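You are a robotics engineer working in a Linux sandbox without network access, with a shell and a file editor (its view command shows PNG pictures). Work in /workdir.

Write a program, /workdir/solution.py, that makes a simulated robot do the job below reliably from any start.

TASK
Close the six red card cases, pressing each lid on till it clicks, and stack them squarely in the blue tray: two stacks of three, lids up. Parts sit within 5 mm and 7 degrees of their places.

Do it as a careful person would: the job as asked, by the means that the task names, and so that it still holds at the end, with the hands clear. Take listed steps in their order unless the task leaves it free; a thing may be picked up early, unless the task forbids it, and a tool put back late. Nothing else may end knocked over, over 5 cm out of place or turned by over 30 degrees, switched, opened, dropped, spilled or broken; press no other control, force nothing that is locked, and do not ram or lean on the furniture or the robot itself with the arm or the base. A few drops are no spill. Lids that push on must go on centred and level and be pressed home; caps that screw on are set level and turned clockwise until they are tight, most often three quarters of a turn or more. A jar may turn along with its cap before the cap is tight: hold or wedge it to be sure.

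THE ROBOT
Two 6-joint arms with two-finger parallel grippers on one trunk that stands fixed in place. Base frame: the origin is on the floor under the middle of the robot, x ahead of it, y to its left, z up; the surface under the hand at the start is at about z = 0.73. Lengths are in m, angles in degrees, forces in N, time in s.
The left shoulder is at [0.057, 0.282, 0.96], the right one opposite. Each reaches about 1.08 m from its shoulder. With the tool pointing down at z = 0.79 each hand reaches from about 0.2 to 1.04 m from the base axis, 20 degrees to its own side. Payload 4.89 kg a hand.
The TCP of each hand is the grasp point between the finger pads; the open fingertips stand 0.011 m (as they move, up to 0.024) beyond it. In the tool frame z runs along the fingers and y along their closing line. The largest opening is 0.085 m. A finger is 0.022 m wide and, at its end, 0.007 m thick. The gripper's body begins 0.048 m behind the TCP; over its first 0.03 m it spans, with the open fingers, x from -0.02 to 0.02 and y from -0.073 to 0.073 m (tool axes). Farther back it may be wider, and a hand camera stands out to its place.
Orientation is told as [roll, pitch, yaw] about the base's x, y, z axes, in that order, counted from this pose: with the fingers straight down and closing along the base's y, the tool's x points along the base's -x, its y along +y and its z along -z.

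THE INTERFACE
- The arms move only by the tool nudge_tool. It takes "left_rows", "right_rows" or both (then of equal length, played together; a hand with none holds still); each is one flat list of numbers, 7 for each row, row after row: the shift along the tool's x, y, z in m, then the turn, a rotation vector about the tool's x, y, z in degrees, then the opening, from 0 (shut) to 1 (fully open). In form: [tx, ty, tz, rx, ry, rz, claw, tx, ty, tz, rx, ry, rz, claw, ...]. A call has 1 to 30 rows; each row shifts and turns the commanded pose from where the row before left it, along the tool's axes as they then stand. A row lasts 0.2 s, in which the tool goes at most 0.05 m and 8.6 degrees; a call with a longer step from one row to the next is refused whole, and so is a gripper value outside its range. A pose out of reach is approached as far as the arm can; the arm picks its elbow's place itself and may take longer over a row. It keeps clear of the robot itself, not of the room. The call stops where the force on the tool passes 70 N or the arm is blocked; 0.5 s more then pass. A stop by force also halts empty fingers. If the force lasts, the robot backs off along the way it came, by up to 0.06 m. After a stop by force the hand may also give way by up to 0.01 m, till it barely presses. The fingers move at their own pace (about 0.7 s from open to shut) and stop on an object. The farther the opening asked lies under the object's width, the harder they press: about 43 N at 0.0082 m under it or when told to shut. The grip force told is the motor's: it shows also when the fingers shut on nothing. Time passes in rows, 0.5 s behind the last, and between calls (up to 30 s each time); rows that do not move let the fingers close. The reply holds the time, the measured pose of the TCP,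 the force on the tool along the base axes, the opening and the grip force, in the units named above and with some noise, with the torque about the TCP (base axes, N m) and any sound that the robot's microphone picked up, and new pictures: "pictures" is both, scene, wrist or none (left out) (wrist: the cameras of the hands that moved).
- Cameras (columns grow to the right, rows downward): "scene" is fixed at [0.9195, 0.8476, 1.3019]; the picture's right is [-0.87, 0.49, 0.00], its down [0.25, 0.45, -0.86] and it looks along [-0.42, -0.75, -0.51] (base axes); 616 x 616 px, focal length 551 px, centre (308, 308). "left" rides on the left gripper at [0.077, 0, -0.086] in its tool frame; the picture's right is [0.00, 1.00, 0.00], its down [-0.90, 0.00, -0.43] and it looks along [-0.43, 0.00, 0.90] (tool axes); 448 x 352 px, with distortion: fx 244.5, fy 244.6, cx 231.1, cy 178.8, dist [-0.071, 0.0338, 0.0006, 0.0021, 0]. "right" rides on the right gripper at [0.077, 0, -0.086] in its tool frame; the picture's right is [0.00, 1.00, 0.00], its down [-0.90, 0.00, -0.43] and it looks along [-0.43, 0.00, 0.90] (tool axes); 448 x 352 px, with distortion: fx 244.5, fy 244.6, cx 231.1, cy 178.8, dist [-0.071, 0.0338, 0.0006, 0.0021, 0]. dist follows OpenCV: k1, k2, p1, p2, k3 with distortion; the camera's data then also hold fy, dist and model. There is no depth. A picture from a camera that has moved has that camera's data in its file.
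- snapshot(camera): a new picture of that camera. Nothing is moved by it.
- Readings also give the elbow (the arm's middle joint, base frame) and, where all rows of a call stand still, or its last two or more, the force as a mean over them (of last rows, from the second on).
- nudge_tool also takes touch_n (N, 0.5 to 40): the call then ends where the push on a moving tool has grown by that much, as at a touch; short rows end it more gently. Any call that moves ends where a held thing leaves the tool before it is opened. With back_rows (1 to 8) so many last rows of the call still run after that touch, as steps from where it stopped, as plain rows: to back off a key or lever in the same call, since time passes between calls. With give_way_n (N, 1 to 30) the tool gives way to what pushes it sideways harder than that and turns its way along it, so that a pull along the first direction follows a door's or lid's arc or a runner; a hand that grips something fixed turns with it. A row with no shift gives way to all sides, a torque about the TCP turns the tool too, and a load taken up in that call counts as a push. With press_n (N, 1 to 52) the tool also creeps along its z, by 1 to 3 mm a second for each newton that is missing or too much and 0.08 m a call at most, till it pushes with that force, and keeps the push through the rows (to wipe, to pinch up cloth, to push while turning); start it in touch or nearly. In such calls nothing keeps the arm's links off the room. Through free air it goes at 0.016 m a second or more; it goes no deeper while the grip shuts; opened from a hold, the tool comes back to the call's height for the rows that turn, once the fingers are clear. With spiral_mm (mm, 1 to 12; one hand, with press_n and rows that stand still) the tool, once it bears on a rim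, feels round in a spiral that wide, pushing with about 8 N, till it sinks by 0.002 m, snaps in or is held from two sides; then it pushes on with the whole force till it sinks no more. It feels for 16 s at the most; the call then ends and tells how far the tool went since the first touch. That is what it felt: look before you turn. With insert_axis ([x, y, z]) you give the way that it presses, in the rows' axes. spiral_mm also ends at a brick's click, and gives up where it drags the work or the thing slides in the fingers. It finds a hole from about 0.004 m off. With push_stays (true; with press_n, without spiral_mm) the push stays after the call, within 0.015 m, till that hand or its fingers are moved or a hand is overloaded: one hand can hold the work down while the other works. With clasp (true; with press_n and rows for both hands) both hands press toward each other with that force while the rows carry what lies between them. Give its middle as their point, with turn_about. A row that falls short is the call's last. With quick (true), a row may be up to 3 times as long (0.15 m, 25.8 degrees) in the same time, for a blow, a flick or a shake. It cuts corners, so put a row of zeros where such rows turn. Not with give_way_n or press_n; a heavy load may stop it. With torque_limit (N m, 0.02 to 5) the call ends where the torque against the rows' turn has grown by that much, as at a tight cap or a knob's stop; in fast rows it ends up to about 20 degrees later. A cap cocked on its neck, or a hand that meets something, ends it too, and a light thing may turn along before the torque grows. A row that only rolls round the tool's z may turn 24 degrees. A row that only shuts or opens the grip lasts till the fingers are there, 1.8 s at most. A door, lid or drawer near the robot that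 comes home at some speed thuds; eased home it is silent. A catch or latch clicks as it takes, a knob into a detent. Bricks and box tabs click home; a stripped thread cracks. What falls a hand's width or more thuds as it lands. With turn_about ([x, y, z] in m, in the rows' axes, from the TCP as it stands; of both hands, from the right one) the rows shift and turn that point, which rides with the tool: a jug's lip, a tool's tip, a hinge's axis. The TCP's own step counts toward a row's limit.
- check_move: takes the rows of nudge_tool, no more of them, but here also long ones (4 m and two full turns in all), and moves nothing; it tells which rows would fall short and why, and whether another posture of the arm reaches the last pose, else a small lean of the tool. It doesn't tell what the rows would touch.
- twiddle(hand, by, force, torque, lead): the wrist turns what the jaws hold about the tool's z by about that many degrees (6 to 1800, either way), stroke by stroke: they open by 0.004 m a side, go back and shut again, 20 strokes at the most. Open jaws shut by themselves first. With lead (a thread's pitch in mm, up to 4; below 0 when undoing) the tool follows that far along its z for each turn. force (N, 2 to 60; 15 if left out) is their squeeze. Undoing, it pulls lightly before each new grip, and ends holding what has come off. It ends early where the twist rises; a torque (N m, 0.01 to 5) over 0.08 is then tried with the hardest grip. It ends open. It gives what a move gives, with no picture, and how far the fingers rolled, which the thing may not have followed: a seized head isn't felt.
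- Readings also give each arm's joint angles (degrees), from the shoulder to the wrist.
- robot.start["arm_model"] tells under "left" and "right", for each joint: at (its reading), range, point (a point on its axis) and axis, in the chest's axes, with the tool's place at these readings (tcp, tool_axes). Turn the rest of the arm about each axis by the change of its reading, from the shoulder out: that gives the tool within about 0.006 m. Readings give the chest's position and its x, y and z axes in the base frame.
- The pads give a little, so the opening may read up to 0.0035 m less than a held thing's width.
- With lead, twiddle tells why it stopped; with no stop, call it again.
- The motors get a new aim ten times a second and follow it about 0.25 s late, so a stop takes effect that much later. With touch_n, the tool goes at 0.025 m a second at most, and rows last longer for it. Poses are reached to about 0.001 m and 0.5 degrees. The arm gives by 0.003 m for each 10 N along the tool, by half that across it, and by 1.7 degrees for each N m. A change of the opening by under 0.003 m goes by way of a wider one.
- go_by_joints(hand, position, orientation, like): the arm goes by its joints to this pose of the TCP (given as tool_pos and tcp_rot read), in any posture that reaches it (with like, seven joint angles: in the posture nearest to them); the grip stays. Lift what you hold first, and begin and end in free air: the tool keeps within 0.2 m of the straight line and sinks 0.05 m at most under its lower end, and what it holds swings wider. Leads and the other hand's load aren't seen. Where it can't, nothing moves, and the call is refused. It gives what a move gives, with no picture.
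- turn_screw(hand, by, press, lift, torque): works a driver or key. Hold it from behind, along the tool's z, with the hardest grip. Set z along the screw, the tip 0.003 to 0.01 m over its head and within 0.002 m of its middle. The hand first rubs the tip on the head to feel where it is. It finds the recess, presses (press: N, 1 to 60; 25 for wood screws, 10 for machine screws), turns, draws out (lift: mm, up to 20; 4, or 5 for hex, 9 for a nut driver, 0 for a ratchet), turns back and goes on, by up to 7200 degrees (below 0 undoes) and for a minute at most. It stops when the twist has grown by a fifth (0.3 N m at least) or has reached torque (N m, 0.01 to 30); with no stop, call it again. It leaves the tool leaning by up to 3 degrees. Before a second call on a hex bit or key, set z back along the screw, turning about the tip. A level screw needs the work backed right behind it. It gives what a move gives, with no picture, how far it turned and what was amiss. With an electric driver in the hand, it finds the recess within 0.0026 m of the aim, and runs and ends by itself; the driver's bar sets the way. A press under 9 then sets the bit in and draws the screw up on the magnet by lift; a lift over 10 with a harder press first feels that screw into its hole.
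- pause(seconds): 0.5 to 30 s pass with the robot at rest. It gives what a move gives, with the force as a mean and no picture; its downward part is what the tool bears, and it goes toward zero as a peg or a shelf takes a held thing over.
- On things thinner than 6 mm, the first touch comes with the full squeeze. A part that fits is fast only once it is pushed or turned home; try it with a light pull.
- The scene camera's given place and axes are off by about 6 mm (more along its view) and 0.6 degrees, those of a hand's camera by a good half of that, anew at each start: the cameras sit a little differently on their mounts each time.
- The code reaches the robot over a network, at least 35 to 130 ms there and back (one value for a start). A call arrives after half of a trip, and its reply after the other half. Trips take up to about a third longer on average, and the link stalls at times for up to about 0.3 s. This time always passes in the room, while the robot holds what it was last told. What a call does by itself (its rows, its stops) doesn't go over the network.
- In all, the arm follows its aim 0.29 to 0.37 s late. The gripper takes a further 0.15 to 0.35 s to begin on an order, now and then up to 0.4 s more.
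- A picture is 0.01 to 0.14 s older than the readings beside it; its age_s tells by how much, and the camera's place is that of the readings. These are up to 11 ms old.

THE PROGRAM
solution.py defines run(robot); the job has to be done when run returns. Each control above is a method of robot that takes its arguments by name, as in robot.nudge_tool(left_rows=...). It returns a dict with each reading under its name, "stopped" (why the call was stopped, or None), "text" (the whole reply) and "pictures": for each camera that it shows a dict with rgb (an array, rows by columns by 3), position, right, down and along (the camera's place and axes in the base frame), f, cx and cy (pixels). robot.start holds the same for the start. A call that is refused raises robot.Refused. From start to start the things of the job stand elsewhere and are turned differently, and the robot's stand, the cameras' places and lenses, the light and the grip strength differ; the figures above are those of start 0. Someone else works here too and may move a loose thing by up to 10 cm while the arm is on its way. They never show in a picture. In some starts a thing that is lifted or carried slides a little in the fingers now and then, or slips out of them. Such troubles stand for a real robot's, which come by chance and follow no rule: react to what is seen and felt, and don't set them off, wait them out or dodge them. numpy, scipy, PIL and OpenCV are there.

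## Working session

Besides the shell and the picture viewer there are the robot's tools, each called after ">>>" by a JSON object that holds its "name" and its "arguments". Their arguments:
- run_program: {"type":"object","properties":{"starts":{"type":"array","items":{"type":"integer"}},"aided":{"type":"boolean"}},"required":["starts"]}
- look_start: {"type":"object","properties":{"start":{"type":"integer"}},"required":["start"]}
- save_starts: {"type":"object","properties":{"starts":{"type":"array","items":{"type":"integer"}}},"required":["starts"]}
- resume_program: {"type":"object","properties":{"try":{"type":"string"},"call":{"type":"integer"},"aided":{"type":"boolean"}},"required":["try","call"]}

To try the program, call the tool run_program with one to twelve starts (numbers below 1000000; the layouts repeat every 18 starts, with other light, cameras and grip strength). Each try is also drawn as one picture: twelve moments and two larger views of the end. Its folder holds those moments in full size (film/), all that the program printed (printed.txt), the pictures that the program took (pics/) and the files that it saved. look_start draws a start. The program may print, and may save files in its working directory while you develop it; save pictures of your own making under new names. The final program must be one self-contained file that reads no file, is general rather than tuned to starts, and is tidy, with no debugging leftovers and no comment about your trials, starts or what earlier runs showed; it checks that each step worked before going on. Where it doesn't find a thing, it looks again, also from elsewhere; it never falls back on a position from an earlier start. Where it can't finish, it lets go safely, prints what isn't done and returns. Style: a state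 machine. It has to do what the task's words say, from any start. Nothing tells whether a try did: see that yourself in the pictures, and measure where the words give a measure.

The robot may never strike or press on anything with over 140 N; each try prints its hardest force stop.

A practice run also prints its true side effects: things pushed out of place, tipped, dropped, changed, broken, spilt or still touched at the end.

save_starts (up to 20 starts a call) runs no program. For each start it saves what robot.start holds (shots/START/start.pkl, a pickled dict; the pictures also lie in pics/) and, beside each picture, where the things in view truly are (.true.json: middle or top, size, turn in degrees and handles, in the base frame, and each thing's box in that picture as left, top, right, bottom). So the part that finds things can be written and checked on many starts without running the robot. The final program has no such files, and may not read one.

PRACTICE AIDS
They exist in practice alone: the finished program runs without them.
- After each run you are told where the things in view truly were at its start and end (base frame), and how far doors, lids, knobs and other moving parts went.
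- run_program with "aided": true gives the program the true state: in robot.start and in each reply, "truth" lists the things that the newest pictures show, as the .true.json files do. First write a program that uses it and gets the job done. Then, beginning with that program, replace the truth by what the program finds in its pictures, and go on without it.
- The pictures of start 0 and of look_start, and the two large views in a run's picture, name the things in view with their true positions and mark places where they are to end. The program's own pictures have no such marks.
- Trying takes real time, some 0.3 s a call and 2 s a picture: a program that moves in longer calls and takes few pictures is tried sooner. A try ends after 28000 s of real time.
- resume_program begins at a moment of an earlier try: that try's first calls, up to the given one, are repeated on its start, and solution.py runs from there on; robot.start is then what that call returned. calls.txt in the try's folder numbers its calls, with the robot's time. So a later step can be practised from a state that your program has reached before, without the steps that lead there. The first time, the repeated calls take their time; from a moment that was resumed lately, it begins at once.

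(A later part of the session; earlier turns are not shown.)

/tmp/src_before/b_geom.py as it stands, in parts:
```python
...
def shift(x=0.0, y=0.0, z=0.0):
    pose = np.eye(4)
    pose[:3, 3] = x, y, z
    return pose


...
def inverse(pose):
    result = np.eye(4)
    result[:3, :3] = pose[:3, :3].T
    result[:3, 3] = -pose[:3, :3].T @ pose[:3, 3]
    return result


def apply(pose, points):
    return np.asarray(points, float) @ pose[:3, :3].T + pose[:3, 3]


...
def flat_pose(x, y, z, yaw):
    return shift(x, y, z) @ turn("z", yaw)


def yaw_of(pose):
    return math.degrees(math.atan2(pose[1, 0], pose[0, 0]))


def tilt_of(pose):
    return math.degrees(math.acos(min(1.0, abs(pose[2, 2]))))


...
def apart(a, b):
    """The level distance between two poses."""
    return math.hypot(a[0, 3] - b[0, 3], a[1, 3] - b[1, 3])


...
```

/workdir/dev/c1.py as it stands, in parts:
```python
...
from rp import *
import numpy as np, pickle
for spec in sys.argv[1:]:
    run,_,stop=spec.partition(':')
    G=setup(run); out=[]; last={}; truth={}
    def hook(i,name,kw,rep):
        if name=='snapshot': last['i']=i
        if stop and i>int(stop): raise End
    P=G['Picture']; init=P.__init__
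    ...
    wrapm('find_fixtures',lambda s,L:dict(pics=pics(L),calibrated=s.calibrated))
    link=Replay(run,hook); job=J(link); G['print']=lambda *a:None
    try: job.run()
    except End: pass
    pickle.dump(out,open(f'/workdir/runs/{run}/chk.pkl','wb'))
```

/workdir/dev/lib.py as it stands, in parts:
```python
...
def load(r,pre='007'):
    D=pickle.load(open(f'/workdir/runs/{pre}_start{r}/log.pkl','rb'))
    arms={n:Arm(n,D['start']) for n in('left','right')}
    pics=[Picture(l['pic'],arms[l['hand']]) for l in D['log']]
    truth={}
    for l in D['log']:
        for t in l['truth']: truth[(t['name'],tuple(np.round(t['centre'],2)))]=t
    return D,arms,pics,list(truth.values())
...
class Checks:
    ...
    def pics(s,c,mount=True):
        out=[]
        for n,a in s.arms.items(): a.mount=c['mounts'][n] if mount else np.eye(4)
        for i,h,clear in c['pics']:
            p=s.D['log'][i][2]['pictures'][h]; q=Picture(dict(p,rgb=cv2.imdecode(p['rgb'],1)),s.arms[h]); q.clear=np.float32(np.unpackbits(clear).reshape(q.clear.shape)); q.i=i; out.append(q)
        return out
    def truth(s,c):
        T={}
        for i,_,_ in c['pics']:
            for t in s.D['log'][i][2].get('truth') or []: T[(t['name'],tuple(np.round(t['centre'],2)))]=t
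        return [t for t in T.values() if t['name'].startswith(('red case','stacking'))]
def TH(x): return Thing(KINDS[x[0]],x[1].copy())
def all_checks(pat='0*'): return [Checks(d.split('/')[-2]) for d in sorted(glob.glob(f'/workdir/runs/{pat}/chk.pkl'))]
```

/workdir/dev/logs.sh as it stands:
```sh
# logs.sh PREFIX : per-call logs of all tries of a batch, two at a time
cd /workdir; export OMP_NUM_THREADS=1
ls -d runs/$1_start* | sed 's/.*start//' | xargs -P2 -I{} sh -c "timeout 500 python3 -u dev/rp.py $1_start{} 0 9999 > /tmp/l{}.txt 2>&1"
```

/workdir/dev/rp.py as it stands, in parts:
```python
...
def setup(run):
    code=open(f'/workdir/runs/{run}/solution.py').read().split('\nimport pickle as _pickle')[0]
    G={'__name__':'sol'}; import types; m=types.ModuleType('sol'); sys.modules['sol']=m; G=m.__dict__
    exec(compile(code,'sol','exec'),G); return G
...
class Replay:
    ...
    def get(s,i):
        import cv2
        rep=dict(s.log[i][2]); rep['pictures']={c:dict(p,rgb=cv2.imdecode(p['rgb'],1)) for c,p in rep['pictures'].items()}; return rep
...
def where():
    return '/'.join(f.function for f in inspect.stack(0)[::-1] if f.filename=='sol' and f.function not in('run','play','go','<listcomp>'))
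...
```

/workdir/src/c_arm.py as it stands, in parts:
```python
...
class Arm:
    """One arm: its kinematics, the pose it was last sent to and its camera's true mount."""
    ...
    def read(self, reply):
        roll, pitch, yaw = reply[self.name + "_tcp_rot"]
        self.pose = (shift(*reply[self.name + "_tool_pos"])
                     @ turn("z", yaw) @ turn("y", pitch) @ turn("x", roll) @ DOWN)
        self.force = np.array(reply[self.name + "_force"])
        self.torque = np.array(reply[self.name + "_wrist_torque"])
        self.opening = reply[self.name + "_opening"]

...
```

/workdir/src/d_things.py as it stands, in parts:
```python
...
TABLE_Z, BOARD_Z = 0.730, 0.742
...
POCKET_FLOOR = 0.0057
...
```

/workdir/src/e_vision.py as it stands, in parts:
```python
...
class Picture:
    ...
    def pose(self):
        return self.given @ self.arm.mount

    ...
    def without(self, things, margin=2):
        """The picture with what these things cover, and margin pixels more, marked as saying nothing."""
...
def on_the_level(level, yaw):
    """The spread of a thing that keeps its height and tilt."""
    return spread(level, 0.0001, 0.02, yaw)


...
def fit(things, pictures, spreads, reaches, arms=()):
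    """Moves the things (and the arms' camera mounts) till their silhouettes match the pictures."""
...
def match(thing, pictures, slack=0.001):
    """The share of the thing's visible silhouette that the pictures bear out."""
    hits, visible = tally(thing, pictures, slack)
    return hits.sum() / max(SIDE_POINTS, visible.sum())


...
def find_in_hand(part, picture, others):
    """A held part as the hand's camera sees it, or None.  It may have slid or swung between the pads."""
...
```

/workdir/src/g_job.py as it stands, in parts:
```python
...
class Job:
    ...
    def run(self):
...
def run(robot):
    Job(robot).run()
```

>>> {"name": "run_program", "arguments": {"starts": [99,102,104,107,100,103], "aided": true}}

```text
start 99: the program ran to its end; ended at 1056 s after 617 calls; force stops 0; side effects: none; picture: runs/016_start99/film.png
truly, at the start (base frame, m): red case base middle [0.641, 0.21, 0.753], turned -87.0 degrees; red case base middle [0.753, 0.367, 0.753], turned 87.0 degrees; red case base middle [0.866, 0.205, 0.753], turned -92.0 degrees; red case base middle [0.613, -0.403, 0.753], turned -1.0 degrees; red case base middle [0.754, -0.198, 0.753], turned 94.0 degrees; red case base middle [0.869, -0.298, 0.753], turned -97.0 degrees; red case lid middle [0.638, 0.367, 0.753], turned -92.0 degrees; red case lid middle [0.753, 0.208, 0.753], turned 92.0 degrees; red case lid middle [0.867, 0.365, 0.753], turned -88.0 degrees; red case lid middle [0.639, -0.198, 0.753], turned -88.0 degrees; red case lid middle [0.753, -0.357, 0.753], turned -93.0 degrees; red case lid middle [0.642, 0.045, 0.753], turned 157.0 degrees; closing kit board middle [0.758, 0.005, 0.748], turned -90.0 degrees; stacking tray middle [0.798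, 0.005, 0.749], turned -90.0 degrees
truly, at the end (base frame, m): red case base middle [0.798, 0.063, 0.759], turned -180.0 degrees; red case base middle [0.797, 0.064, 0.809], turned 0.0 degrees; red case base middle [0.801, 0.066, 0.784], turned -179.0 degrees; red case base middle [0.8, -0.051, 0.809], turned -180.0 degrees; red case base middle [0.799, -0.052, 0.784], turned 0.0 degrees; red case lid middle [0.798, 0.063, 0.762], turned -180.0 degrees; red case lid middle [0.797, 0.064, 0.812], turned 0.0 degrees; red case lid middle [0.797, -0.051, 0.762], turned -180.0 degrees; red case lid middle [0.8, -0.051, 0.812], turned -180.0 degrees; red case lid middle [0.801, 0.066, 0.787], turned -179.0 degrees; red case lid middle [0.799, -0.052, 0.787], turned -180.0 degrees; reject base with a missing corner middle [0.47, 0.71, 0.861], turned 98.0 degrees
PICK: the base is not where it was
practice drop lid [ 0.819 -0.345  0.792]
CLOSE: dropped
practice drop lid [ 0.653 -0.174  0.786]
CLOSE: dropped
practice drop lid [ 0.638 -0.142  0.802]
MOVE: dropped
practice drop case [0.718 0.103 0.81 ]
STACK: dropped
Done: six closed cases stand in the tray, in two stacks of three.

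start 102: the program ran to its end; ended at 964 s after 565 calls; force stops 0; side effects: none; picture: runs/016_start102/film.png
truly, at the start (base frame, m): red case base middle [0.641, 0.21, 0.753], turned -87.0 degrees; red case base middle [0.753, 0.367, 0.753], turned 87.0 degrees; red case base middle [0.857, 0.21, 0.753], turned 98.0 degrees; red case base middle [0.62, -0.374, 0.753], turned 16.0 degrees; red case base middle [0.754, -0.198, 0.753], turned 94.0 degrees; red case base middle [0.866, -0.38, 0.753], turned -89.0 degrees; red case lid middle [0.638, 0.367, 0.753], turned -92.0 degrees; red case lid middle [0.634, 0.052, 0.753], turned -77.0 degrees; red case lid middle [0.867, 0.365, 0.753], turned -88.0 degrees; red case lid middle [0.624, -0.103, 0.753], turned 80.0 degrees; red case lid middle [0.753, -0.357, 0.753], turned -93.0 degrees; red case lid middle [0.868, -0.195, 0.753], turned 88.0 degrees; closing kit board middle [0.758, 0.005, 0.748], turned -90.0 degrees; stacking tray middle [0.798, 0.005, 0.749], turned -90.0 degrees
truly, at the end (base frame, m): red case base middle [0.798, 0.063, 0.759], turned -180.0 degrees; red case base middle [0.798, 0.066, 0.809], turned 0.0 degrees; red case base middle [0.797, 0.063, 0.784], turned 0.0 degrees; red case base middle [0.8, -0.053, 0.784], turned 180.0 degrees; red case base middle [0.8, -0.053, 0.809], turned 180.0 degrees; red case lid middle [0.798, 0.063, 0.762], turned -180.0 degrees; red case lid middle [0.797, 0.063, 0.787], turned 180.0 degrees; red case lid middle [0.8, -0.053, 0.762], turned -180.0 degrees; red case lid middle [0.8, -0.053, 0.787], turned 180.0 degrees; red case lid middle [0.798, 0.066, 0.812], turned 180.0 degrees; red case lid middle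 [0.8, -0.053, 0.812], turned 0.0 degrees
practice drop lid [0.817 0.273 0.801]
CLOSE: dropped
practice drop lid [0.797 0.071 0.787]
CLOSE: dropped
practice drop lid [0.816 0.188 0.795]
CLOSE: dropped
STACK: the case is no longer held as it was taken
Done: six closed cases stand in the tray, in two stacks of three.

start 104: the program ran to its end; ended at 856 s after 504 calls; force stops 0; side effects: none; picture: runs/016_start104/film.png
truly, at the start (base frame, m): red case base middle [0.626, 0.236, 0.753], turned 165.0 degrees; red case base middle [0.753, 0.417, 0.753], turned 87.0 degrees; red case base middle [0.866, 0.255, 0.753], turned -92.0 degrees; red case base middle [0.64, -0.307, 0.753], turned -93.0 degrees; red case base middle [0.754, -0.148, 0.753], turned 94.0 degrees; red case base middle [0.866, -0.305, 0.753], turned -88.0 degrees; red case lid middle [0.638, 0.417, 0.753], turned -92.0 degrees; red case lid middle [0.753, 0.258, 0.753], turned 92.0 degrees; red case lid middle [0.867, 0.415, 0.753], turned -88.0 degrees; red case lid middle [0.605, 0.095, 0.753], turned 98.0 degrees; red case lid middle [0.753, -0.307, 0.753], turned -93.0 degrees; red case lid middle [0.868, -0.145, 0.753], turned 88.0 degrees; closing kit board middle [0.758, 0.055, 0.748], turned -90.0 degrees; stacking tray middle [0.798, 0.055, 0.749], turned -90.0 degrees
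truly, at the end (base frame, m): red case base middle [0.799, 0.114, 0.759], turned 0.0 degrees; red case base middle [0.8, 0.112, 0.784], turned 0.0 degrees; red case base middle [0.798, -0.004, 0.809], turned 0.0 degrees; red case base middle [0.798, -0.004, 0.784], turned 180.0 degrees; red case base middle [0.798, 0.112, 0.809], turned 180.0 degrees; red case lid middle [0.8, 0.112, 0.787], turned 180.0 degrees; red case lid middle [0.799, 0.114, 0.762], turned 0.0 degrees; red case lid middle [0.798, -0.004, 0.787], turned 180.0 degrees; red case lid middle [0.798, -0.004, 0.812], turned 180.0 degrees; red case lid middle [0.799, -0.003, 0.762], turned -180.0 degrees; red case lid middle [0.798, 0.112, 0.812], turned -1.0 degrees
practice drop lid [ 0.761 -0.213  0.803]
CLOSE: dropped
practice drop lid [ 0.744 -0.015  0.788]
CLOSE: dropped
practice drop case [0.7   0.04  0.844]
STACK: dropped
Done: six closed cases stand in the tray, in two stacks of three.

start 107: the program ran to its end; ended at 1212 s after 715 calls; force stops 0; side effects: none; picture: runs/016_start107/film.png
truly, at the start (base frame, m): red case base middle [0.629, 0.193, 0.753], turned 103.0 degrees; red case base middle [0.747, 0.487, 0.753], turned -90.0 degrees; red case base middle [0.866, 0.255, 0.753], turned -92.0 degrees; red case base middle [0.614, -0.373, 0.753], turned -92.0 degrees; red case base middle [0.754, -0.148, 0.753], turned 94.0 degrees; red case base middle [0.866, -0.305, 0.753], turned -88.0 degrees; red case lid middle [0.618, 0.378, 0.753], turned 59.0 degrees; red case lid middle [0.753, 0.258, 0.753], turned 92.0 degrees; red case lid middle [0.867, 0.415, 0.753], turned -88.0 degrees; red case lid middle [0.639, -0.148, 0.753], turned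 -88.0 degrees; red case lid middle [0.753, -0.307, 0.753], turned -93.0 degrees; red case lid middle [0.868, -0.145, 0.753], turned 88.0 degrees
truly, at the end (base frame, m): red case base middle [0.798, 0.116, 0.784], turned 180.0 degrees; red case base middle [0.798, 0.113, 0.759], turned -180.0 degrees; red case base middle [0.797, 0.113, 0.809], turned 0.0 degrees; red case base middle [0.799, -0.002, 0.809], turned 0.0 degrees; red case base middle [0.799, 0.0, 0.784], turned 0.0 degrees; red case lid middle [0.798, 0.116, 0.787], turned 0.0 degrees; red case lid middle [0.798, -0.002, 0.762], turned -180.0 degrees; red case lid middle [0.799, 0.0, 0.787], turned 0.0 degrees; red case lid middle [0.797, 0.113, 0.812], turned 0.0 degrees; red case lid middle [0.798, 0.113, 0.762], turned -180.0 degrees; red case lid middle [0.799, -0.002, 0.812], turned 0.0 degrees
practice drop lid [ 0.756 -0.2    0.804]
CLOSE: dropped
CLOSE: the lid is no longer held as it was taken
practice drop lid [0.637 0.053 0.787]
CLOSE: dropped
PRESS: there is no lid on the base
SURVEY: the parts that show do not add up to six cases
SURVEY: the parts that show do not add up to six cases
practice drop case [0.656 0.012 0.793]
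STACK: dropped
Done: six closed cases stand in the tray, in two stacks of three.

start 100: the program ran to its end; ended at 678 s after 409 calls; force stops 0; side effects: none; picture: runs/016_start100/film.png
truly, at the start (base frame, m): red case base middle [0.625, 0.243, 0.753], turned 99.0 degrees; red case base middle [0.753, 0.367, 0.753], turned 87.0 degrees; red case base middle [0.866, 0.205, 0.753], turned -92.0 degrees; red case base middle [0.64, -0.357, 0.753], turned -93.0 degrees; red case base middle [0.734, -0.2, 0.753], turned 117.0 degrees; red case base middle [0.866, -0.355, 0.753], turned -88.0 degrees; red case lid middle [0.618, 0.407, 0.753], turned -75.0 degrees; red case lid middle [0.753, 0.208, 0.753], turned 92.0 degrees; red case lid middle [0.867, 0.365, 0.753], turned -88.0 degrees; red case lid middle [0.594, -0.178, 0.753], turned 91.0 degrees; red case lid middle [0.753, -0.357, 0.753], turned -93.0 degrees; red case lid middle [0.868, -0.195, 0.753], turned 88.0 degrees; closing kit board middle [0.758, 0.005, 0.748], turned -90.0 degrees; stacking tray middle [0.798, 0.005, 0.749], turned -90.0 degrees
truly, at the end (base frame, m): red case base middle [0.798, 0.063, 0.759], turned 0.0 degrees; red case base middle [0.799, 0.064, 0.784], turned 0.0 degrees; red case base middle [0.799, 0.062, 0.809], turned 0.0 degrees; red case base middle [0.799, -0.054, 0.784], turned 0.0 degrees; red case base middle [0.798, -0.053, 0.809], turned 0.0 degrees; red case lid middle [0.799, 0.064, 0.787], turned -180.0 degrees; red case lid middle [0.798, 0.063, 0.762], turned 0.0 degrees; red case lid middle [0.798, -0.054, 0.762], turned 180.0 degrees; red case lid middle [0.799, -0.054, 0.787], turned -180.0 degrees; red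 case lid middle [0.799, 0.062, 0.812], turned -180.0 degrees; red case lid middle [0.798, -0.053, 0.812], turned 180.0 degrees
practice drop case [0.718 0.101 0.812]
STACK: dropped
STACK: the case is no longer held as it was taken
Done: six closed cases stand in the tray, in two stacks of three.

start 103: the program ran to its end; ended at 1030 s after 625 calls; force stops 0; side effects: none; picture: runs/016_start103/film.png
truly, at the start (base frame, m): red case base middle [0.632, 0.198, 0.753], turned -107.0 degrees; red case base middle [0.753, 0.417, 0.753], turned 87.0 degrees; red case base middle [0.866, 0.255, 0.753], turned -92.0 degrees; red case base middle [0.64, -0.307, 0.753], turned -93.0 degrees; red case base middle [0.754, -0.148, 0.753], turned 94.0 degrees; red case base middle [0.866, -0.305, 0.753], turned -88.0 degrees; red case lid middle [0.627, 0.438, 0.753], turned -3.0 degrees; red case lid middle [0.753, 0.258, 0.753], turned 92.0 degrees; red case lid middle [0.867, 0.415, 0.753], turned -88.0 degrees; red case lid middle [0.639, -0.148, 0.753], turned -88.0 degrees; red case lid middle [0.753, -0.307, 0.753], turned -93.0 degrees; red case lid middle [0.868, -0.145, 0.753], turned 88.0 degrees; closing kit board middle [0.758, 0.055, 0.748], turned -90.0 degrees
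truly, at the end (base frame, m): red case base middle [0.798, 0.112, 0.759], turned 180.0 degrees; red case base middle [0.799, 0.111, 0.784], turned 0.0 degrees; red case base middle [0.797, -0.002, 0.784], turned 1.0 degrees; red case base middle [0.798, 0.114, 0.809], turned 0.0 degrees; red case base middle [0.795, -0.005, 0.809], turned 0.0 degrees; red case lid middle [0.798, 0.112, 0.762], turned 180.0 degrees; red case lid middle [0.799, 0.111, 0.787], turned 0.0 degrees; red case lid middle [0.797, -0.002, 0.787], turned -180.0 degrees; red case lid middle [0.798, 0.114, 0.812], turned 180.0 degrees; red case lid middle [0.798, -0.004, 0.762], turned -180.0 degrees; red case lid middle [0.795, -0.005, 0.812], turned -180.0 degrees
practice drop lid [ 0.756 -0.21   0.8  ]
CLOSE: dropped
CLOSE: the lid is no longer held as it was taken
SURVEY: the parts that show do not add up to six cases
SURVEY: the parts that show do not add up to six cases
CLOSE: the lid is no longer held as it was taken
PICK: the lid is not where it was
practice drop case [0.802 0.185 0.791]
STACK: dropped
PICK: the case is not where it was
Done: six closed cases stand in the tray, in two stacks of three.
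```

```bash
cd /workdir && (sh dev/logs.sh 016 >/dev/null 2>&1 &) ; cat > dev/p5.py <<'EOF'
# every set-down over the tray: true offset of the held case from its place before and after the last descent, and at the end
exec(open('/workdir/dev/lib.py').read())
np.set_printoptions(precision=1,suppress=True,linewidth=200,floatmode='fixed',sign=' ')
A=[]
for d in sorted(sum([glob.glob(f'/workdir/runs/{p}/rec.pkl') for p in sys.argv[1:]],[])):
    D=pickle.load(open(d,'rb')); arms={n:Arm(n,D['start']) for n in('left','right')}; rel={}; tray=None; line=None
    for i,(n,k,rep) in enumerate(D['log']):
        if isinstance(rep,str): continue
        if n=='snapshot':
            a=arms[k['camera']]
            for t in rep.get('truth') or []:
                if 'tray' in t['name']: tray=t
                if t['name']=='red case lid' and t['centre'][2]>.785 and np.linalg.norm(t['centre']-a.pose[:3,3])<.04 and a.opening<.083:
                    rel.setdefault(a.name,[]).append(inverse(a.pose)@flat_pose(*t['centre'],t['yaw']))
            if line:
                c=[t for t in rep['truth'] if t['name']=='red case lid' and np.linalg.norm(t['centre']-where)<.012]
                if c and a.opening>.083: fin=e(inverse(T)@shift(*c[0]['centre']))[:2]; print(line,'final',fin); A.append([*e0,*e1,*fin]); line=None
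            continue
        before={h:a.pose for h,a in arms.items()}
        for a in arms.values(): a.read(rep)
        for h,a in arms.items():
            if a.opening>.083 or a.opening<.07: rel.pop(h,None)
            if h+'_rows' in k and 'touch_n' in k and h in rel and tray:
                R=np.mean(rel[h][-2:],0); T=flat_pose(*tray['centre'][:2],BOARD_Z,tray['yaw']); C=inverse(T)@a.pose@R; C0=inverse(T)@before[h]@R
                if abs(abs(C[0,3])-.058)<.02 and abs(C[1,3])<.02:
                    e=lambda C:np.array([C[0,3]-.058*np.sign(C[0,3]),C[1,3],C[2,3]-.014-POCKET_FLOOR])*1000
                    e0,e1=e(C0)[:2],e(C)[:2]; where=(a.pose@R)[:3,3]; line=f"{d.split('/')[-2]} {i} {h[0]} {e0} {e(C)}"
A=np.array(A); print('rms before',np.sqrt((A[:,:2]**2).mean(0)),'touch',np.sqrt((A[:,2:4]**2).mean(0)),'final',np.sqrt((A[:,4:]**2).mean(0)),'descent',(A[:,2:4]-A[:,:2]).std(0),'release',(A[:,4:]-A[:,2:4]).std(0))
EOF
OMP_NUM_THREADS=1 python3 dev/p5.py '016*'
```

```text
016_start100 225 r [ 0.7 -0.1] [ 0.8  0.0  0.5] final [ 1.0  0.0]
016_start100 243 l [-0.3  0.2] [ 0.2  0.5  0.3] final [ 0.0  0.0]
016_start100 329 l [ 0.1 -0.5] [-0.5  0.1 25.4] final [-1.0  1.0]
016_start100 347 r [ 0.7 -0.3] [  1.1   1.2  25.1] final [ 1.0  1.0]
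016_start100 364 r [ 0.6  0.1] [-0.1 -0.1 50.2] final [-0.0  0.0]
016_start100 382 r [ 0.4  0.9] [  0.1   1.6  49.8] final [ 1.0  1.0]
016_start102 384 r [-0.5  3.0] [ 0.1  1.8  1.1] final [-0.0  2.0]
016_start102 404 l [ 0.0 -0.4] [ 0.3 -0.2  0.6] final [ 0.0  0.0]
016_start102 423 l [-0.9  1.1] [-0.9 -0.2 25.3] final [ 0.0 -1.0]
016_start102 442 r [-1.1  2.9] [-0.8  4.0 24.9] final [-1.0  3.0]
016_start102 462 l [-0.8 -0.1] [-2.7  0.3 49.6] final [-3.0  0.0]
016_start102 519 l [-0.9  2.1] [-0.7  2.3 24.5] final [-0.0  2.0]
016_start102 538 l [-0.5  0.6] [-0.5  1.1 49.6] final [-0.0  2.0]
016_start103 434 l [-0.4  0.3] [ 0.6  0.1  0.6] final [ 1.0  0.0]
016_start103 519 l [ 1.0  0.8] [ 1.4 -0.3  0.5] final [ 1.0  0.0]
016_start103 539 r [ 0.1 -1.0] [-0.8 -1.5 25.4] final [-1.0 -1.0]
016_start103 558 l [ 1.1  1.1] [  1.4   1.6  25.5] final [ 2.0  1.0]
016_start103 578 r [ 1.5 -2.0] [ 1.8 -2.9 50.1] final [ 2.0 -3.0]
016_start103 598 l [ 0.2  0.2] [-0.7  0.2 50.7] final [-1.0  0.0]
016_start104 338 l [ 0.1 -0.0] [-0.4  1.1 -0.1] final [-1.0  1.0]
016_start104 358 l [ 0.0 -0.9] [ 0.0  0.6 -0.1] final [ 0.0  1.0]
016_start104 380 r [-0.8 -0.7] [ 0.7 -0.2 25.3] final [ 1.0  0.0]
016_start104 400 l [ 0.8  0.8] [  0.9   2.2  25.7] final [ 1.0  2.0]
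016_start104 421 r [ 0.8 -0.5] [ 1.3 -0.4 49.9] final [ 1.0 -1.0]
016_start104 477 l [-0.2 -0.5] [ 1.1 -1.5 51.2] final [ 1.0  0.0]
016_start107 489 l [ 0.0  0.7] [-0.2  0.5 -0.4] final [ 0.0  0.0]
016_start107 551 r [-0.8  0.1] [-1.2  0.9  1.1] final [-1.0  0.0]
016_start107 572 r [-2.6  2.3] [-2.6  1.9 25.9] final [-3.0  1.0]
016_start107 593 l [-0.8  0.4] [-2.7  0.7 25.4] final [-3.0  0.0]
016_start107 614 l [-1.2  0.7] [-1.4  1.2 50.0] final [-1.0  1.0]
016_start107 688 r [-0.8  1.3] [ 0.4 -0.9 49.6] final [ 0.0 -1.0]
016_start99 419 l [-0.1 -1.0] [-0.3  0.2  0.2] final [ 0.0  0.0]
016_start99 458 r [-0.6  0.7] [-1.3 -1.2  0.0] final [-2.0 -1.0]
016_start99 476 r [-1.2  2.2] [-1.5  1.2 25.7] final [-1.0  1.0]
016_start99 531 l [-0.1  2.1] [-2.2  3.5 25.0] final [-3.0  3.0]
016_start99 552 l [-1.4 -0.3] [-0.3 -0.0 50.2] final [-1.0 -1.0]
016_start99 571 r [-1.2  3.2] [-1.2  4.9 49.7] final [-1.0  4.0]
016_start99 590 r [-0.9  0.4] [-1.9  1.8 50.4] final [-2.0  2.0]
rms before [ 0.9  1.3] touch [ 1.2  1.6] final [ 1.4  1.4] descent [ 0.8  1.0] release [ 0.4  0.5]
```

View /workdir/runs/016_start99/film.png

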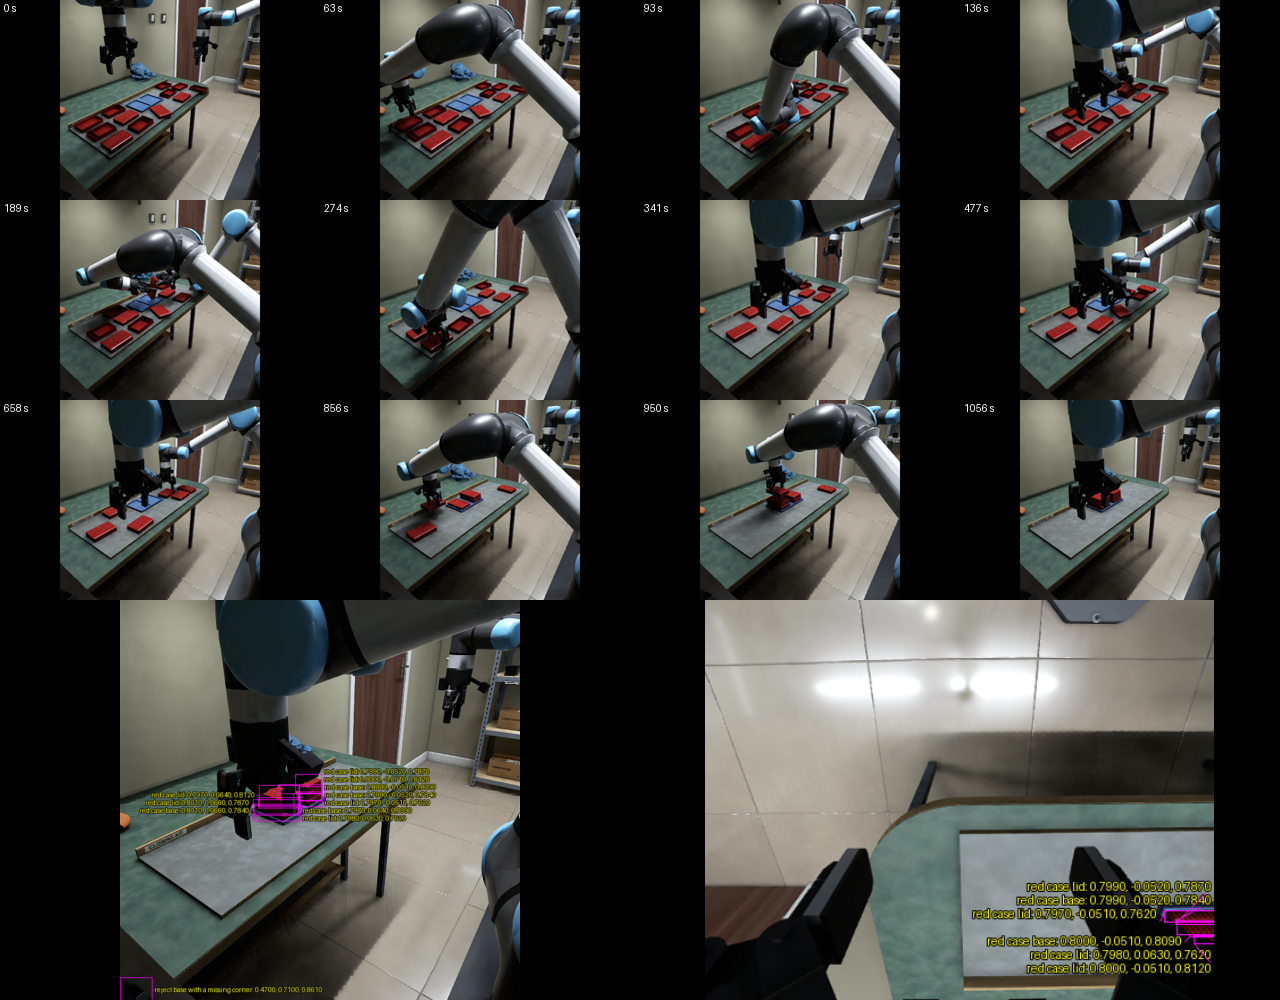

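```bash
cd /workdir && pkill -f logs.sh; pkill -f xargs; pkill -f rp.py; python3 - <<'EOF'
s=open('/workdir/dev/c1.py').read()
s=s.replace("import numpy as np, pickle","import numpy as np, pickle, re\nnp.set_printoptions(precision=1,suppress=True,linewidth=200,floatmode='fixed')")
s=s.replace("""        if name=='snapshot': last['i']=i
""","""        if name=='snapshot': last['i']=i; print(i,where(),'pic',kw['camera'],file=LOG)
        else:
            for a in job.robot.arms:
                if a.name+'_rows' in kw:
                    p=np.array(rep[a.name+'_tool_pos'])*1000
                    print(i,where(),a.name[0],len(kw[a.name+'_rows'])//7,'t',rep['time'],p,'err',p-a.aim[:3,3]*1000,'F',np.array(rep[a.name+'_force']),'T',[round(x,2) for x in rep[a.name+'_wrist_torque']],rep[a.name+'_opening'],re.sub('stopped in row|the commanded.*| hand|the force on the tool','',rep['stopped'] or '')[:60],*[l for l in rep['text'].split('\\n') if l.startswith('heard')],file=LOG)
""")
s=s.replace("G=setup(run); out=[]","LOG=open(f\"/tmp/l{run.split('start')[1]}.txt\",'w',buffering=1); G=setup(run); out=[]")
s=s.replace("G['print']=lambda *a:None","G['print']=lambda *a:print('   >>',link.i-1,*a,file=LOG)")
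s=s.replace("    except End: pass","    except (End,AssertionError) as e: print('   >> END',repr(e),file=LOG)")
open('/workdir/dev/c1.py','w').write(s)
EOF
cat > dev/logs.sh <<'EOF'
# logs.sh PATTERN : replays tries two at a time; per-call logs to /tmp/lNN.txt, checks to chk.pkl
cd /workdir; export OMP_NUM_THREADS=1
for p in "$@"; do ls -d runs/$p; done | sed 's/runs.//' | xargs -P2 -I{} timeout 900 python3 dev/c1.py {}
EOF
time sh dev/logs.sh '016_*'; grep -c . /tmp/l99.txt /tmp/l10?.txt; grep END /tmp/l99.txt /tmp/l10?.txt
```

```text
/tmp/l99.txt:678
/tmp/l100.txt:443
/tmp/l102.txt:617
/tmp/l103.txt:708
/tmp/l104.txt:548
/tmp/l107.txt:798
real	4m54.514s
user	8m47.420s
sys	0m6.409s
```

```bash
cd /workdir && cat > dev/p6.py <<'EOF'
# believed minus true (base frame x,y; mm) at each check of the stacking stage
exec(open('/workdir/dev/lib.py').read())
np.set_printoptions(precision=1,suppress=True,linewidth=200,floatmode='fixed',sign=' ')
def err(C,c,P,kind):
    T=[t for t in C.truth(c) if ('tray' if kind=='tray' else 'lid') in t['name']]
    cc=apply(P,[0,0,.007 if kind=='tray' else .014])
    if not T: return '?'
    t=min(T,key=lambda t:np.linalg.norm(cc-t['centre'])); e=(cc-t['centre'])*1000
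    return str(e[:2]) if np.abs(e).max()<15 else '?'
for C in all_checks(sys.argv[1]):
    print('\n'+C.run,end='')
    for c in C.all:
        if c['closed']<6 or not c['pics']: continue
        k=c.get('thing',[''])[0]
        if c['what']=='confirm' and 'hover' in c['where']:
            P=c['after']['thing'][1]; print(f"\n {c['pics'][0][0]} pick yaw {yaw_of(P):.0f}",err(C,c,c['thing'][1],k),'>',err(C,c,P,k),end='')
        elif c['what']=='confirm' and 'sight' in c['where']:
            print(f" | held {err(C,c,c['loads'][0][1],'case')} under {k[0]}",err(C,c,c['thing'][1],k),'>',err(C,c,c['after']['thing'][1],k),end='')
        elif c['what']=='confirm' and 'check_top' in c['where']:
            print(f" | {k[0]}",err(C,c,c['thing'][1],k),'>',err(C,c,c['after']['thing'][1],k),end='')
EOF
OMP_NUM_THREADS=1 python3 dev/p6.py '016_*' | sed 's/  */ /g; s/\[ /[/g'
```

```text
016_start100
 211 pick yaw 117 [0.4 -1.5] > [0.8 -1.2] | held [0.5 -0.4] under t [-0.0 -0.3] > [0.5 -0.4] | t [0.5 -0.4] > [0.5 -0.6] | s [0.5 0.4] > [0.5 0.0]
 232 pick yaw 98 [0.2 -0.5] > [0.1 -0.5] | held [-0.2 0.1] under t [0.5 -0.6] > [0.2 -0.0] | t [0.2 -0.0] > [0.2 -0.0] | s [0.2 -0.0] > [0.3 0.1]
 249 pick yaw 88 [-0.1 -0.7] > [-0.2 -0.6]
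 282 pick yaw 23 [-0.7 0.3] > [-0.6 0.6]
 317 pick yaw 86 [0.4 0.7] > [-0.2 0.3] | held [0.4 0.5] under s [-0.2 0.2] > [0.5 0.3] | t [0.4 0.1] > [0.3 0.1] | s [-0.7 -0.9] > [-0.5 0.1]
 336 pick yaw 87 [0.5 -0.6] > [0.5 -0.5] | held [0.6 0.6] under s [-0.1 -0.3] > [0.5 -0.5] | t [0.8 -0.2] > [0.8 -0.2] | s [-0.2 0.8] > [0.3 -0.2]
 353 pick yaw 92 [1.9 -0.3] > [0.9 -0.5] | held [0.9 0.1] under s [0.3 -0.2] > [0.4 -0.2] | t [0.9 -0.2] > [0.9 -0.2] | s [0.9 -0.2] > [0.8 -0.2]
 370 pick yaw 90 [-0.3 -0.6] > [-0.1 -0.9] | held [-0.1 -0.5] under s [0.1 -0.2] > [0.1 -0.6] | t [1.0 -0.6] > [0.9 -0.6] | s [-0.1 0.4] > [0.4 0.1]
016_start102
 369 pick yaw 93 [1.5 1.7] > [0.9 1.7] | held [-1.3 0.3] under t [0.5 0.8] > [0.6 0.8] | t [0.6 0.8] > [0.9 0.9] | s [-1.0 0.9] > [-0.2 1.0]
 391 pick yaw 93 [1.2 -0.1] > [0.4 -0.5] | held [0.1 0.3] under t [0.9 0.9] > [-0.4 0.6] | t [-0.4 0.6] > [-0.1 0.6] | s [-0.1 0.6] > [-0.2 0.3]
 410 pick yaw 99 [-0.8 0.0] > [-0.5 -0.1] | held [-0.5 0.3] under s [-0.2 0.3] > [-0.1 0.2] | t [0.0 0.5] > [0.2 0.5] | s [1.2 0.5] > [0.8 0.6]
 430 pick yaw 90 [-0.6 1.2] > [0.2 1.1] | held [-1.3 0.3] under s [-1.1 0.6] > [-0.3 0.8] | t [0.9 0.8] > [1.0 0.8] | s [-2.0 -0.2] > [0.5 1.1]
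 449 pick yaw 87 [0.8 0.4] > [0.3 0.1] | held [-0.9 0.2] under s [1.5 0.9] > [0.4 0.9] | t [-0.4 0.8] > [0.0 0.8] | s [0.2 -2.2] > [0.1 -0.1]
 469 pick yaw 92 [2.1 1.6] > [0.8 1.8]
 506 pick yaw 180 [1.2 1.6] > [0.4 0.7] | held [-0.4 -0.5] under s [-0.8 1.4] > [-0.7 0.8] | t [0.5 0.7] > [0.4 0.7] | s [-1.5 0.7] > [-0.8 0.7]
 525 pick yaw 90 [0.8 1.4] > [-0.2 0.4] | held [0.5 0.1] under s [-0.8 0.7] > [-0.8 0.6] | t [0.5 0.7] > [0.5 0.7] | s [-1.5 0.7] > [-0.7 0.4]
016_start103
 421 pick yaw 73 [0.4 -0.4] > [0.1 -0.8] | held [-0.7 -0.6] under t [-0.2 -0.5] > [-0.3 -0.5] | t [-0.3 -0.5] > [0.0 -0.3] | s [0.1 0.7] > [0.2 0.6]
 440 pick yaw 88 [0.6 0.0] > [0.1 -0.2]
 473 pick yaw 71 [1.0 -0.4] > [1.0 -0.4]
 498 pick yaw 71 [0.9 -0.5] > [0.5 -0.8] | held [-0.7 0.4] under t [-0.4 -0.5] > [-0.1 -0.5] | held [-0.4 0.4] under t [-0.1 -0.5] > [0.0 -0.5] | t [0.0 -0.5] > [0.3 -0.5] | s [0.2 0.5] > [0.1 0.3]
 526 pick yaw 87 [-0.9 -0.4] > [-0.9 -0.4] | held [1.3 -0.4] under s [0.1 0.3] > [-0.5 -0.3] | t [-0.5 -1.1] > [-0.7 -1.1] | s [0.3 -2.1] > [-0.7 -1.2]
 546 pick yaw 87 [0.5 0.3] > [0.3 -0.1] | held [-0.8 0.1] under s [-0.4 -0.6] > [-0.1 -0.3] | t [-0.4 -0.8] > [0.1 -0.8] | s [-0.8 1.2] > [-0.2 -0.0]
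 565 pick yaw 92 [-0.4 -0.7] > [-0.7 -0.5] | held [1.3 -0.2] under s [-0.0 -0.9] > [-0.8 -1.1] | t [-0.8 -1.0] > [-0.8 -1.0] | s [2.2 1.0] > [-0.1 0.3]
 585 pick yaw 90 [-0.6 -0.4] > [-0.1 -0.4] | held [-1.4 -0.3] under s [-1.2 -0.2] > [-0.8 -0.2] | t [-0.5 -1.0] > [-0.5 -1.0] | s [-0.4 -2.0] > [-0.2 -0.9]
016_start104
 324 pick yaw 90 [-0.1 -0.5] > [-0.3 -0.3] | held [-1.2 -0.1] under t [-0.5 -0.5] > [-0.3 0.1] | t [-0.3 0.1] > [-0.2 0.5] | s [-1.2 -0.5] > [-0.9 -0.3]
 344 pick yaw 88 [0.7 1.0] > [-0.1 0.8] | held [1.0 0.0] under t [-0.2 0.5] > [-0.3 0.5] | t [-0.3 0.5] > [-0.2 0.6] | s [-1.2 0.6] > [-0.8 0.6]
 365 pick yaw 93 [1.5 -1.3] > [0.8 -1.0] | held [1.3 -0.3] under s [-0.8 0.6] > [-0.1 -0.1] | t [0.5 -0.2] > [0.3 -0.2] | s [0.3 0.8] > [-0.0 -0.4]
 387 pick yaw 87 [0.2 1.0] > [-0.0 0.6] | held [-0.3 0.5] under s [-0.4 -0.9] > [0.1 -0.2] | t [0.7 0.6] > [0.4 0.6] | s [-1.6 1.6] > [-0.8 0.7]
 407 pick yaw 87 [-0.1 -1.1] > [0.0 -1.0] | held [1.0 -0.2] under s [-0.0 0.4] > [-0.2 -0.7] | t [0.2 -0.4] > [0.1 -0.4] | s [1.0 0.6] > [0.7 -0.7]
 427 pick yaw 90 [0.8 -0.7] > [0.5 -0.7]
 463 pick yaw 162 [-1.4 -0.4] > [-0.9 -0.3] | held [0.1 0.1] under s [-0.3 0.5] > [-0.0 0.7] | t [-0.5 0.2] > [-0.5 0.2] | s [-0.5 1.2] > [-0.6 0.8]
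016_start107
 676 pick yaw 90 [0.6 0.5] > [0.1 1.4] | held [-1.7 0.1] under s [0.4 -0.2] > [-0.0 0.8] | t [-0.1 1.0] > [-0.1 1.0] | s [1.0 1.0] > [0.1 0.9]
016_start99
 367 pick yaw 94 [2.0 0.5] > [1.0 0.6]
 377 pick yaw 93 [-0.1 -0.0] > [-0.8 1.9] | held [-1.2 0.0] under t [0.9 0.6] > [-0.4 0.5] | held [-1.8 0.3] under t [-0.4 0.5] > [-0.5 0.5] | held [-1.5 0.3] under t [-0.5 0.5] > [-0.6 0.5] | held [-2.3 0.0] under t [-0.6 0.5] > [-0.6 0.5] | t [-0.6 0.5] > [-0.1 0.3] | s [-0.1 0.3] > [-0.2 0.3]
 426 pick yaw 94 [1.2 1.2] > [1.3 1.0] | held [-1.3 -0.2] under t [-0.1 0.3] > [1.0 0.5] | held [-1.3 0.3] under t [1.0 0.5] > [1.2 0.6] | held [-1.0 0.3] under t [1.2 0.6] > [1.2 0.7] | t [1.2 0.7] > [1.5 0.7] | s [2.6 -1.3] > [2.0 -0.8]
 464 pick yaw 90 [1.5 -0.4] > [1.4 0.1] | held [-1.0 0.0] under s [2.0 -0.8] > [1.6 -0.4] | t [1.1 1.1] > [1.3 1.1] | s [0.3 0.1] > [1.1 0.3]
 483 pick yaw 88 [1.5 0.0] > [-0.1 -0.5]
 517 pick yaw 23 [-0.1 -0.6] > [-0.8 0.3] | held [-2.3 0.6] under s [0.2 0.5] > [-0.3 0.7] | t [-0.0 0.9] > [0.2 0.9] | s [-3.1 -2.1] > [-1.1 -0.6]
 537 pick yaw 87 [0.8 0.1] > [0.2 -0.3] | held [0.1 0.4] under s [-1.1 -0.6] > [-1.0 -0.3] | t [0.3 1.1] > [0.3 1.1] | s [0.9 0.1] > [0.4 0.2]
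 559 pick yaw 179 [1.5 0.3] > [1.5 0.4] | held [-2.1 -0.5] under s [0.3 1.0] > [0.7 0.5] | t [0.6 0.7] > [0.6 0.7] | s [-3.0 -0.3] > [0.8 -0.0]
 577 pick yaw 0 [0.8 -0.0] > [1.3 0.2] | held [-0.2 0.1] under s [0.7 0.5] > [0.9 0.4] | t [0.7 0.5] > [0.7 0.5] | s [-0.8 -1.5] > [0.3 0.1]
```

```bash
cd /workdir && cat > dev/p7.py <<'EOF'
# lengthwise error (toward the camera's end) of prior, hover fit and in-hand fit for parts taken level
exec(open('/workdir/dev/lib.py').read())
np.set_printoptions(precision=2,suppress=True,linewidth=200,floatmode='fixed',sign=' ')
R=[]
for C in all_checks(sys.argv[1]):
    rows=[]
    for c in C.all:
        k=c.get('thing',[''])[0]
        if k not in('lid','case') or not c['pics'] or tilt_of(c['thing'][1])>3: continue
        T=[t for t in C.truth(c) if 'lid' in t['name']]; dz=.014 if k=='case' else .011
        th=TH(c['thing']); cc=apply(th.pose,[0,0,dz])
        if not T: continue
        t=min(T,key=lambda t:np.linalg.norm(cc-t['centre']))
        if np.linalg.norm(cc-t['centre'])>.006 or t['tilt']>2: continue
        if c['what']=='confirm' and 'pick/hover' in c['where']:
            p=C.pics(c)[0].without([TH(x) for x in c['parts'] if apart(x[1],th.pose)>.001]); seen=TH(c['thing']); fit([seen],[p],[on_the_level(.002,1)],(.005,.003)); w=0
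        elif c['what']=='look_in_hand':
            p=C.pics(c)[0]; seen=find_in_hand(th,p,[TH(x) for x in c['parts']+c['stacked']]); w=1
            if seen is None: continue
        else: continue
        d=th.pose[:3,0]*np.sign(th.pose[:3,0]@(p.pose[:3,3]-cc))
        rows.append([w,k=='case',p.arm.side,(cc-t['centre'])@d*1000,(apply(seen.pose,[0,0,dz])-t['centre'])@d*1000])
    rows=np.array(rows,float); R.append(rows)
    print(C.run,*[f"| {'hover' if w==0 else 'hand'} {'l' if s>0 else 'r'} {rows[m,4].mean():5.2f}±{rows[m,4].std():.2f}" for w in(0,1) for s in(1,-1) if (m:=(rows[:,0]==w)&(rows[:,2]==s)).any()],flush=True)
R=np.vstack(R)
for w in(0,1):
    for k in(0,1):
        m=(R[:,0]==w)&(R[:,1]==k); print('hand' if w else 'hover','case' if k else 'lid',m.sum(),'prior',R[m,3].mean().round(2),R[m,3].std().round(2),'seen',R[m,4].mean().round(2),R[m,4].std().round(2),'corr',np.corrcoef(R[m,3],R[m,4])[0,1].round(2),np.percentile(R[m,4],[2,10,50,90,98]))
EOF
OMP_NUM_THREADS=1 python3 dev/p7.py '01[256]_*'
```

```text
012_start72 | hand l -0.38±0.00 | hand r -0.49±0.94
012_start73 | hand l -0.78±0.23 | hand r -1.08±1.41
012_start74 | hand l -1.11±0.23 | hand r  0.66±0.83
012_start75 | hand l -1.13±0.46 | hand r -1.11±1.32
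012_start76 | hand l -1.21±0.35 | hand r -0.53±1.31
012_start79 | hand l -0.90±0.37 | hand r -0.23±1.02
015_start77 | hover l -0.42±0.15 | hover r  0.57±0.50 | hand l -1.88±2.07 | hand r -1.06±1.71
015_start78 | hover l -0.59±0.36 | hover r -0.36±0.41 | hand l -0.53±0.38 | hand r -1.32±0.58
015_start80 | hover l -0.86±0.21 | hover r -0.05±0.97 | hand l -1.15±0.45 | hand r  0.45±1.25
015_start83 | hover l -0.73±0.00 | hover r  0.13±0.42 | hand l -0.72±0.19 | hand r -0.05±0.65
015_start87 | hover r  1.31±0.00 | hand l -0.99±0.34 | hand r -0.29±0.47
015_start88 | hover l -1.04±0.06 | hover r -0.34±0.32 | hand l -0.85±0.71 | hand r -0.76±0.61
016_start100 | hover l -0.41±0.13 | hover r  0.78±0.34 | hand l -0.54±1.04 | hand r  0.19±0.65
016_start102 | hover l -0.66±0.41 | hover r -1.37±0.40 | hand l -0.91±0.91 | hand r -0.40±1.02
016_start103 | hover l -0.95±0.46 | hover r  0.52±0.23 | hand l -0.81±0.45 | hand r -0.44±0.77
016_start104 | hover l  0.21±0.24 | hover r  0.68±0.16 | hand l -0.14±0.48 | hand r  0.22±0.51
016_start107 | hover l -1.22±0.14 | hover r -1.48±1.09 | hand l -1.36±0.56 | hand r -1.49±0.89
016_start99 | hover l -0.06±1.40 | hover r -0.48±1.13 | hand l -1.61±1.09 | hand r -0.20±1.01
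hover lid 54 prior 0.16 0.62 seen -0.43 0.86 corr 0.73 [-1.85 -1.43 -0.64  0.71  1.30]
hover case 59 prior 0.13 0.84 seen -0.27 0.92 corr 0.52 [-2.14 -1.34 -0.39  0.78  1.62]
hand lid 207 prior -0.17 1.0 seen -0.52 0.93 corr 0.53 [-2.39 -1.75 -0.54  0.63  1.34]
hand case 163 prior -0.78 1.47 seen -0.94 1.23 corr 0.36 [-4.17 -2.10 -0.86  0.45  1.12]
```

```bash
cd /workdir && cat > /tmp/q.py <<'EOF'
import re,glob,numpy as np,collections
G=collections.defaultdict(list)
for n in (99,100,102,103,104,107,77,78,80,83,88):
    prev={}
    for l in open(f'/tmp/l{n}.txt'):
        m=re.match(r'(\d+) (\S+) ([lr]) (\d+) t \S+ \[(.*?)\] err \[(.*?)\] F \[(.*?)\]',l)
        if not m: continue
        p,e,F=(np.array(m.group(i).split(),float) for i in(5,6,7)); h=m.group(3)
        if h in prev and np.linalg.norm(F)<2:
            d=np.linalg.norm(p-e-prev[h][0]); k=('feel' if 'feel' in m.group(2) else 'go','touch' if 'asked' in l else '',min([b for b in(0.5,2,4,8,14,24,40,80,9999) if d<b]))
            G[k].append([*e[:2],*prev[h][1][:2]])
        prev[h]=(p,e)
for k in sorted(G):
    a=np.array(G[k]); 
    if len(a)>8: print(k,len(a),'rms',np.sqrt((a[:,:2]**2).mean(0)).round(2),'slope on previous',round((a[:,:2]*a[:,2:]).sum()/(a[:,2:]**2).sum(),2))
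EOF
python3 /tmp/q.py
```

```text
('feel', '', 8) 55 rms [0.72 0.47] slope on previous -0.16
('feel', '', 14) 185 rms [0.59 0.65] slope on previous -0.15
('feel', '', 24) 78 rms [0.72 0.73] slope on previous 0.07
('feel', '', 40) 259 rms [0.88 1.02] slope on previous 0.61
('feel', 'touch', 14) 33 rms [2.38 1.83] slope on previous 0.36
('feel', 'touch', 24) 130 rms [0.78 0.8 ] slope on previous 0.4
('feel', 'touch', 40) 55 rms [2.18 2.56] slope on previous 1.5
('go', '', 0.5) 385 rms [0.32 0.3 ] slope on previous 0.03
('go', '', 2) 504 rms [0.53 0.57] slope on previous 0.19
('go', '', 4) 57 rms [0.65 0.67] slope on previous 0.13
('go', '', 14) 124 rms [0.73 0.86] slope on previous -0.15
('go', '', 24) 386 rms [0.89 0.82] slope on previous -0.12
('go', '', 40) 334 rms [1.01 0.94] slope on previous -0.13
('go', '', 80) 498 rms [0.96 0.96] slope on previous -0.13
('go', '', 9999) 1739 rms [1.54 1.48] slope on previous -0.32
```

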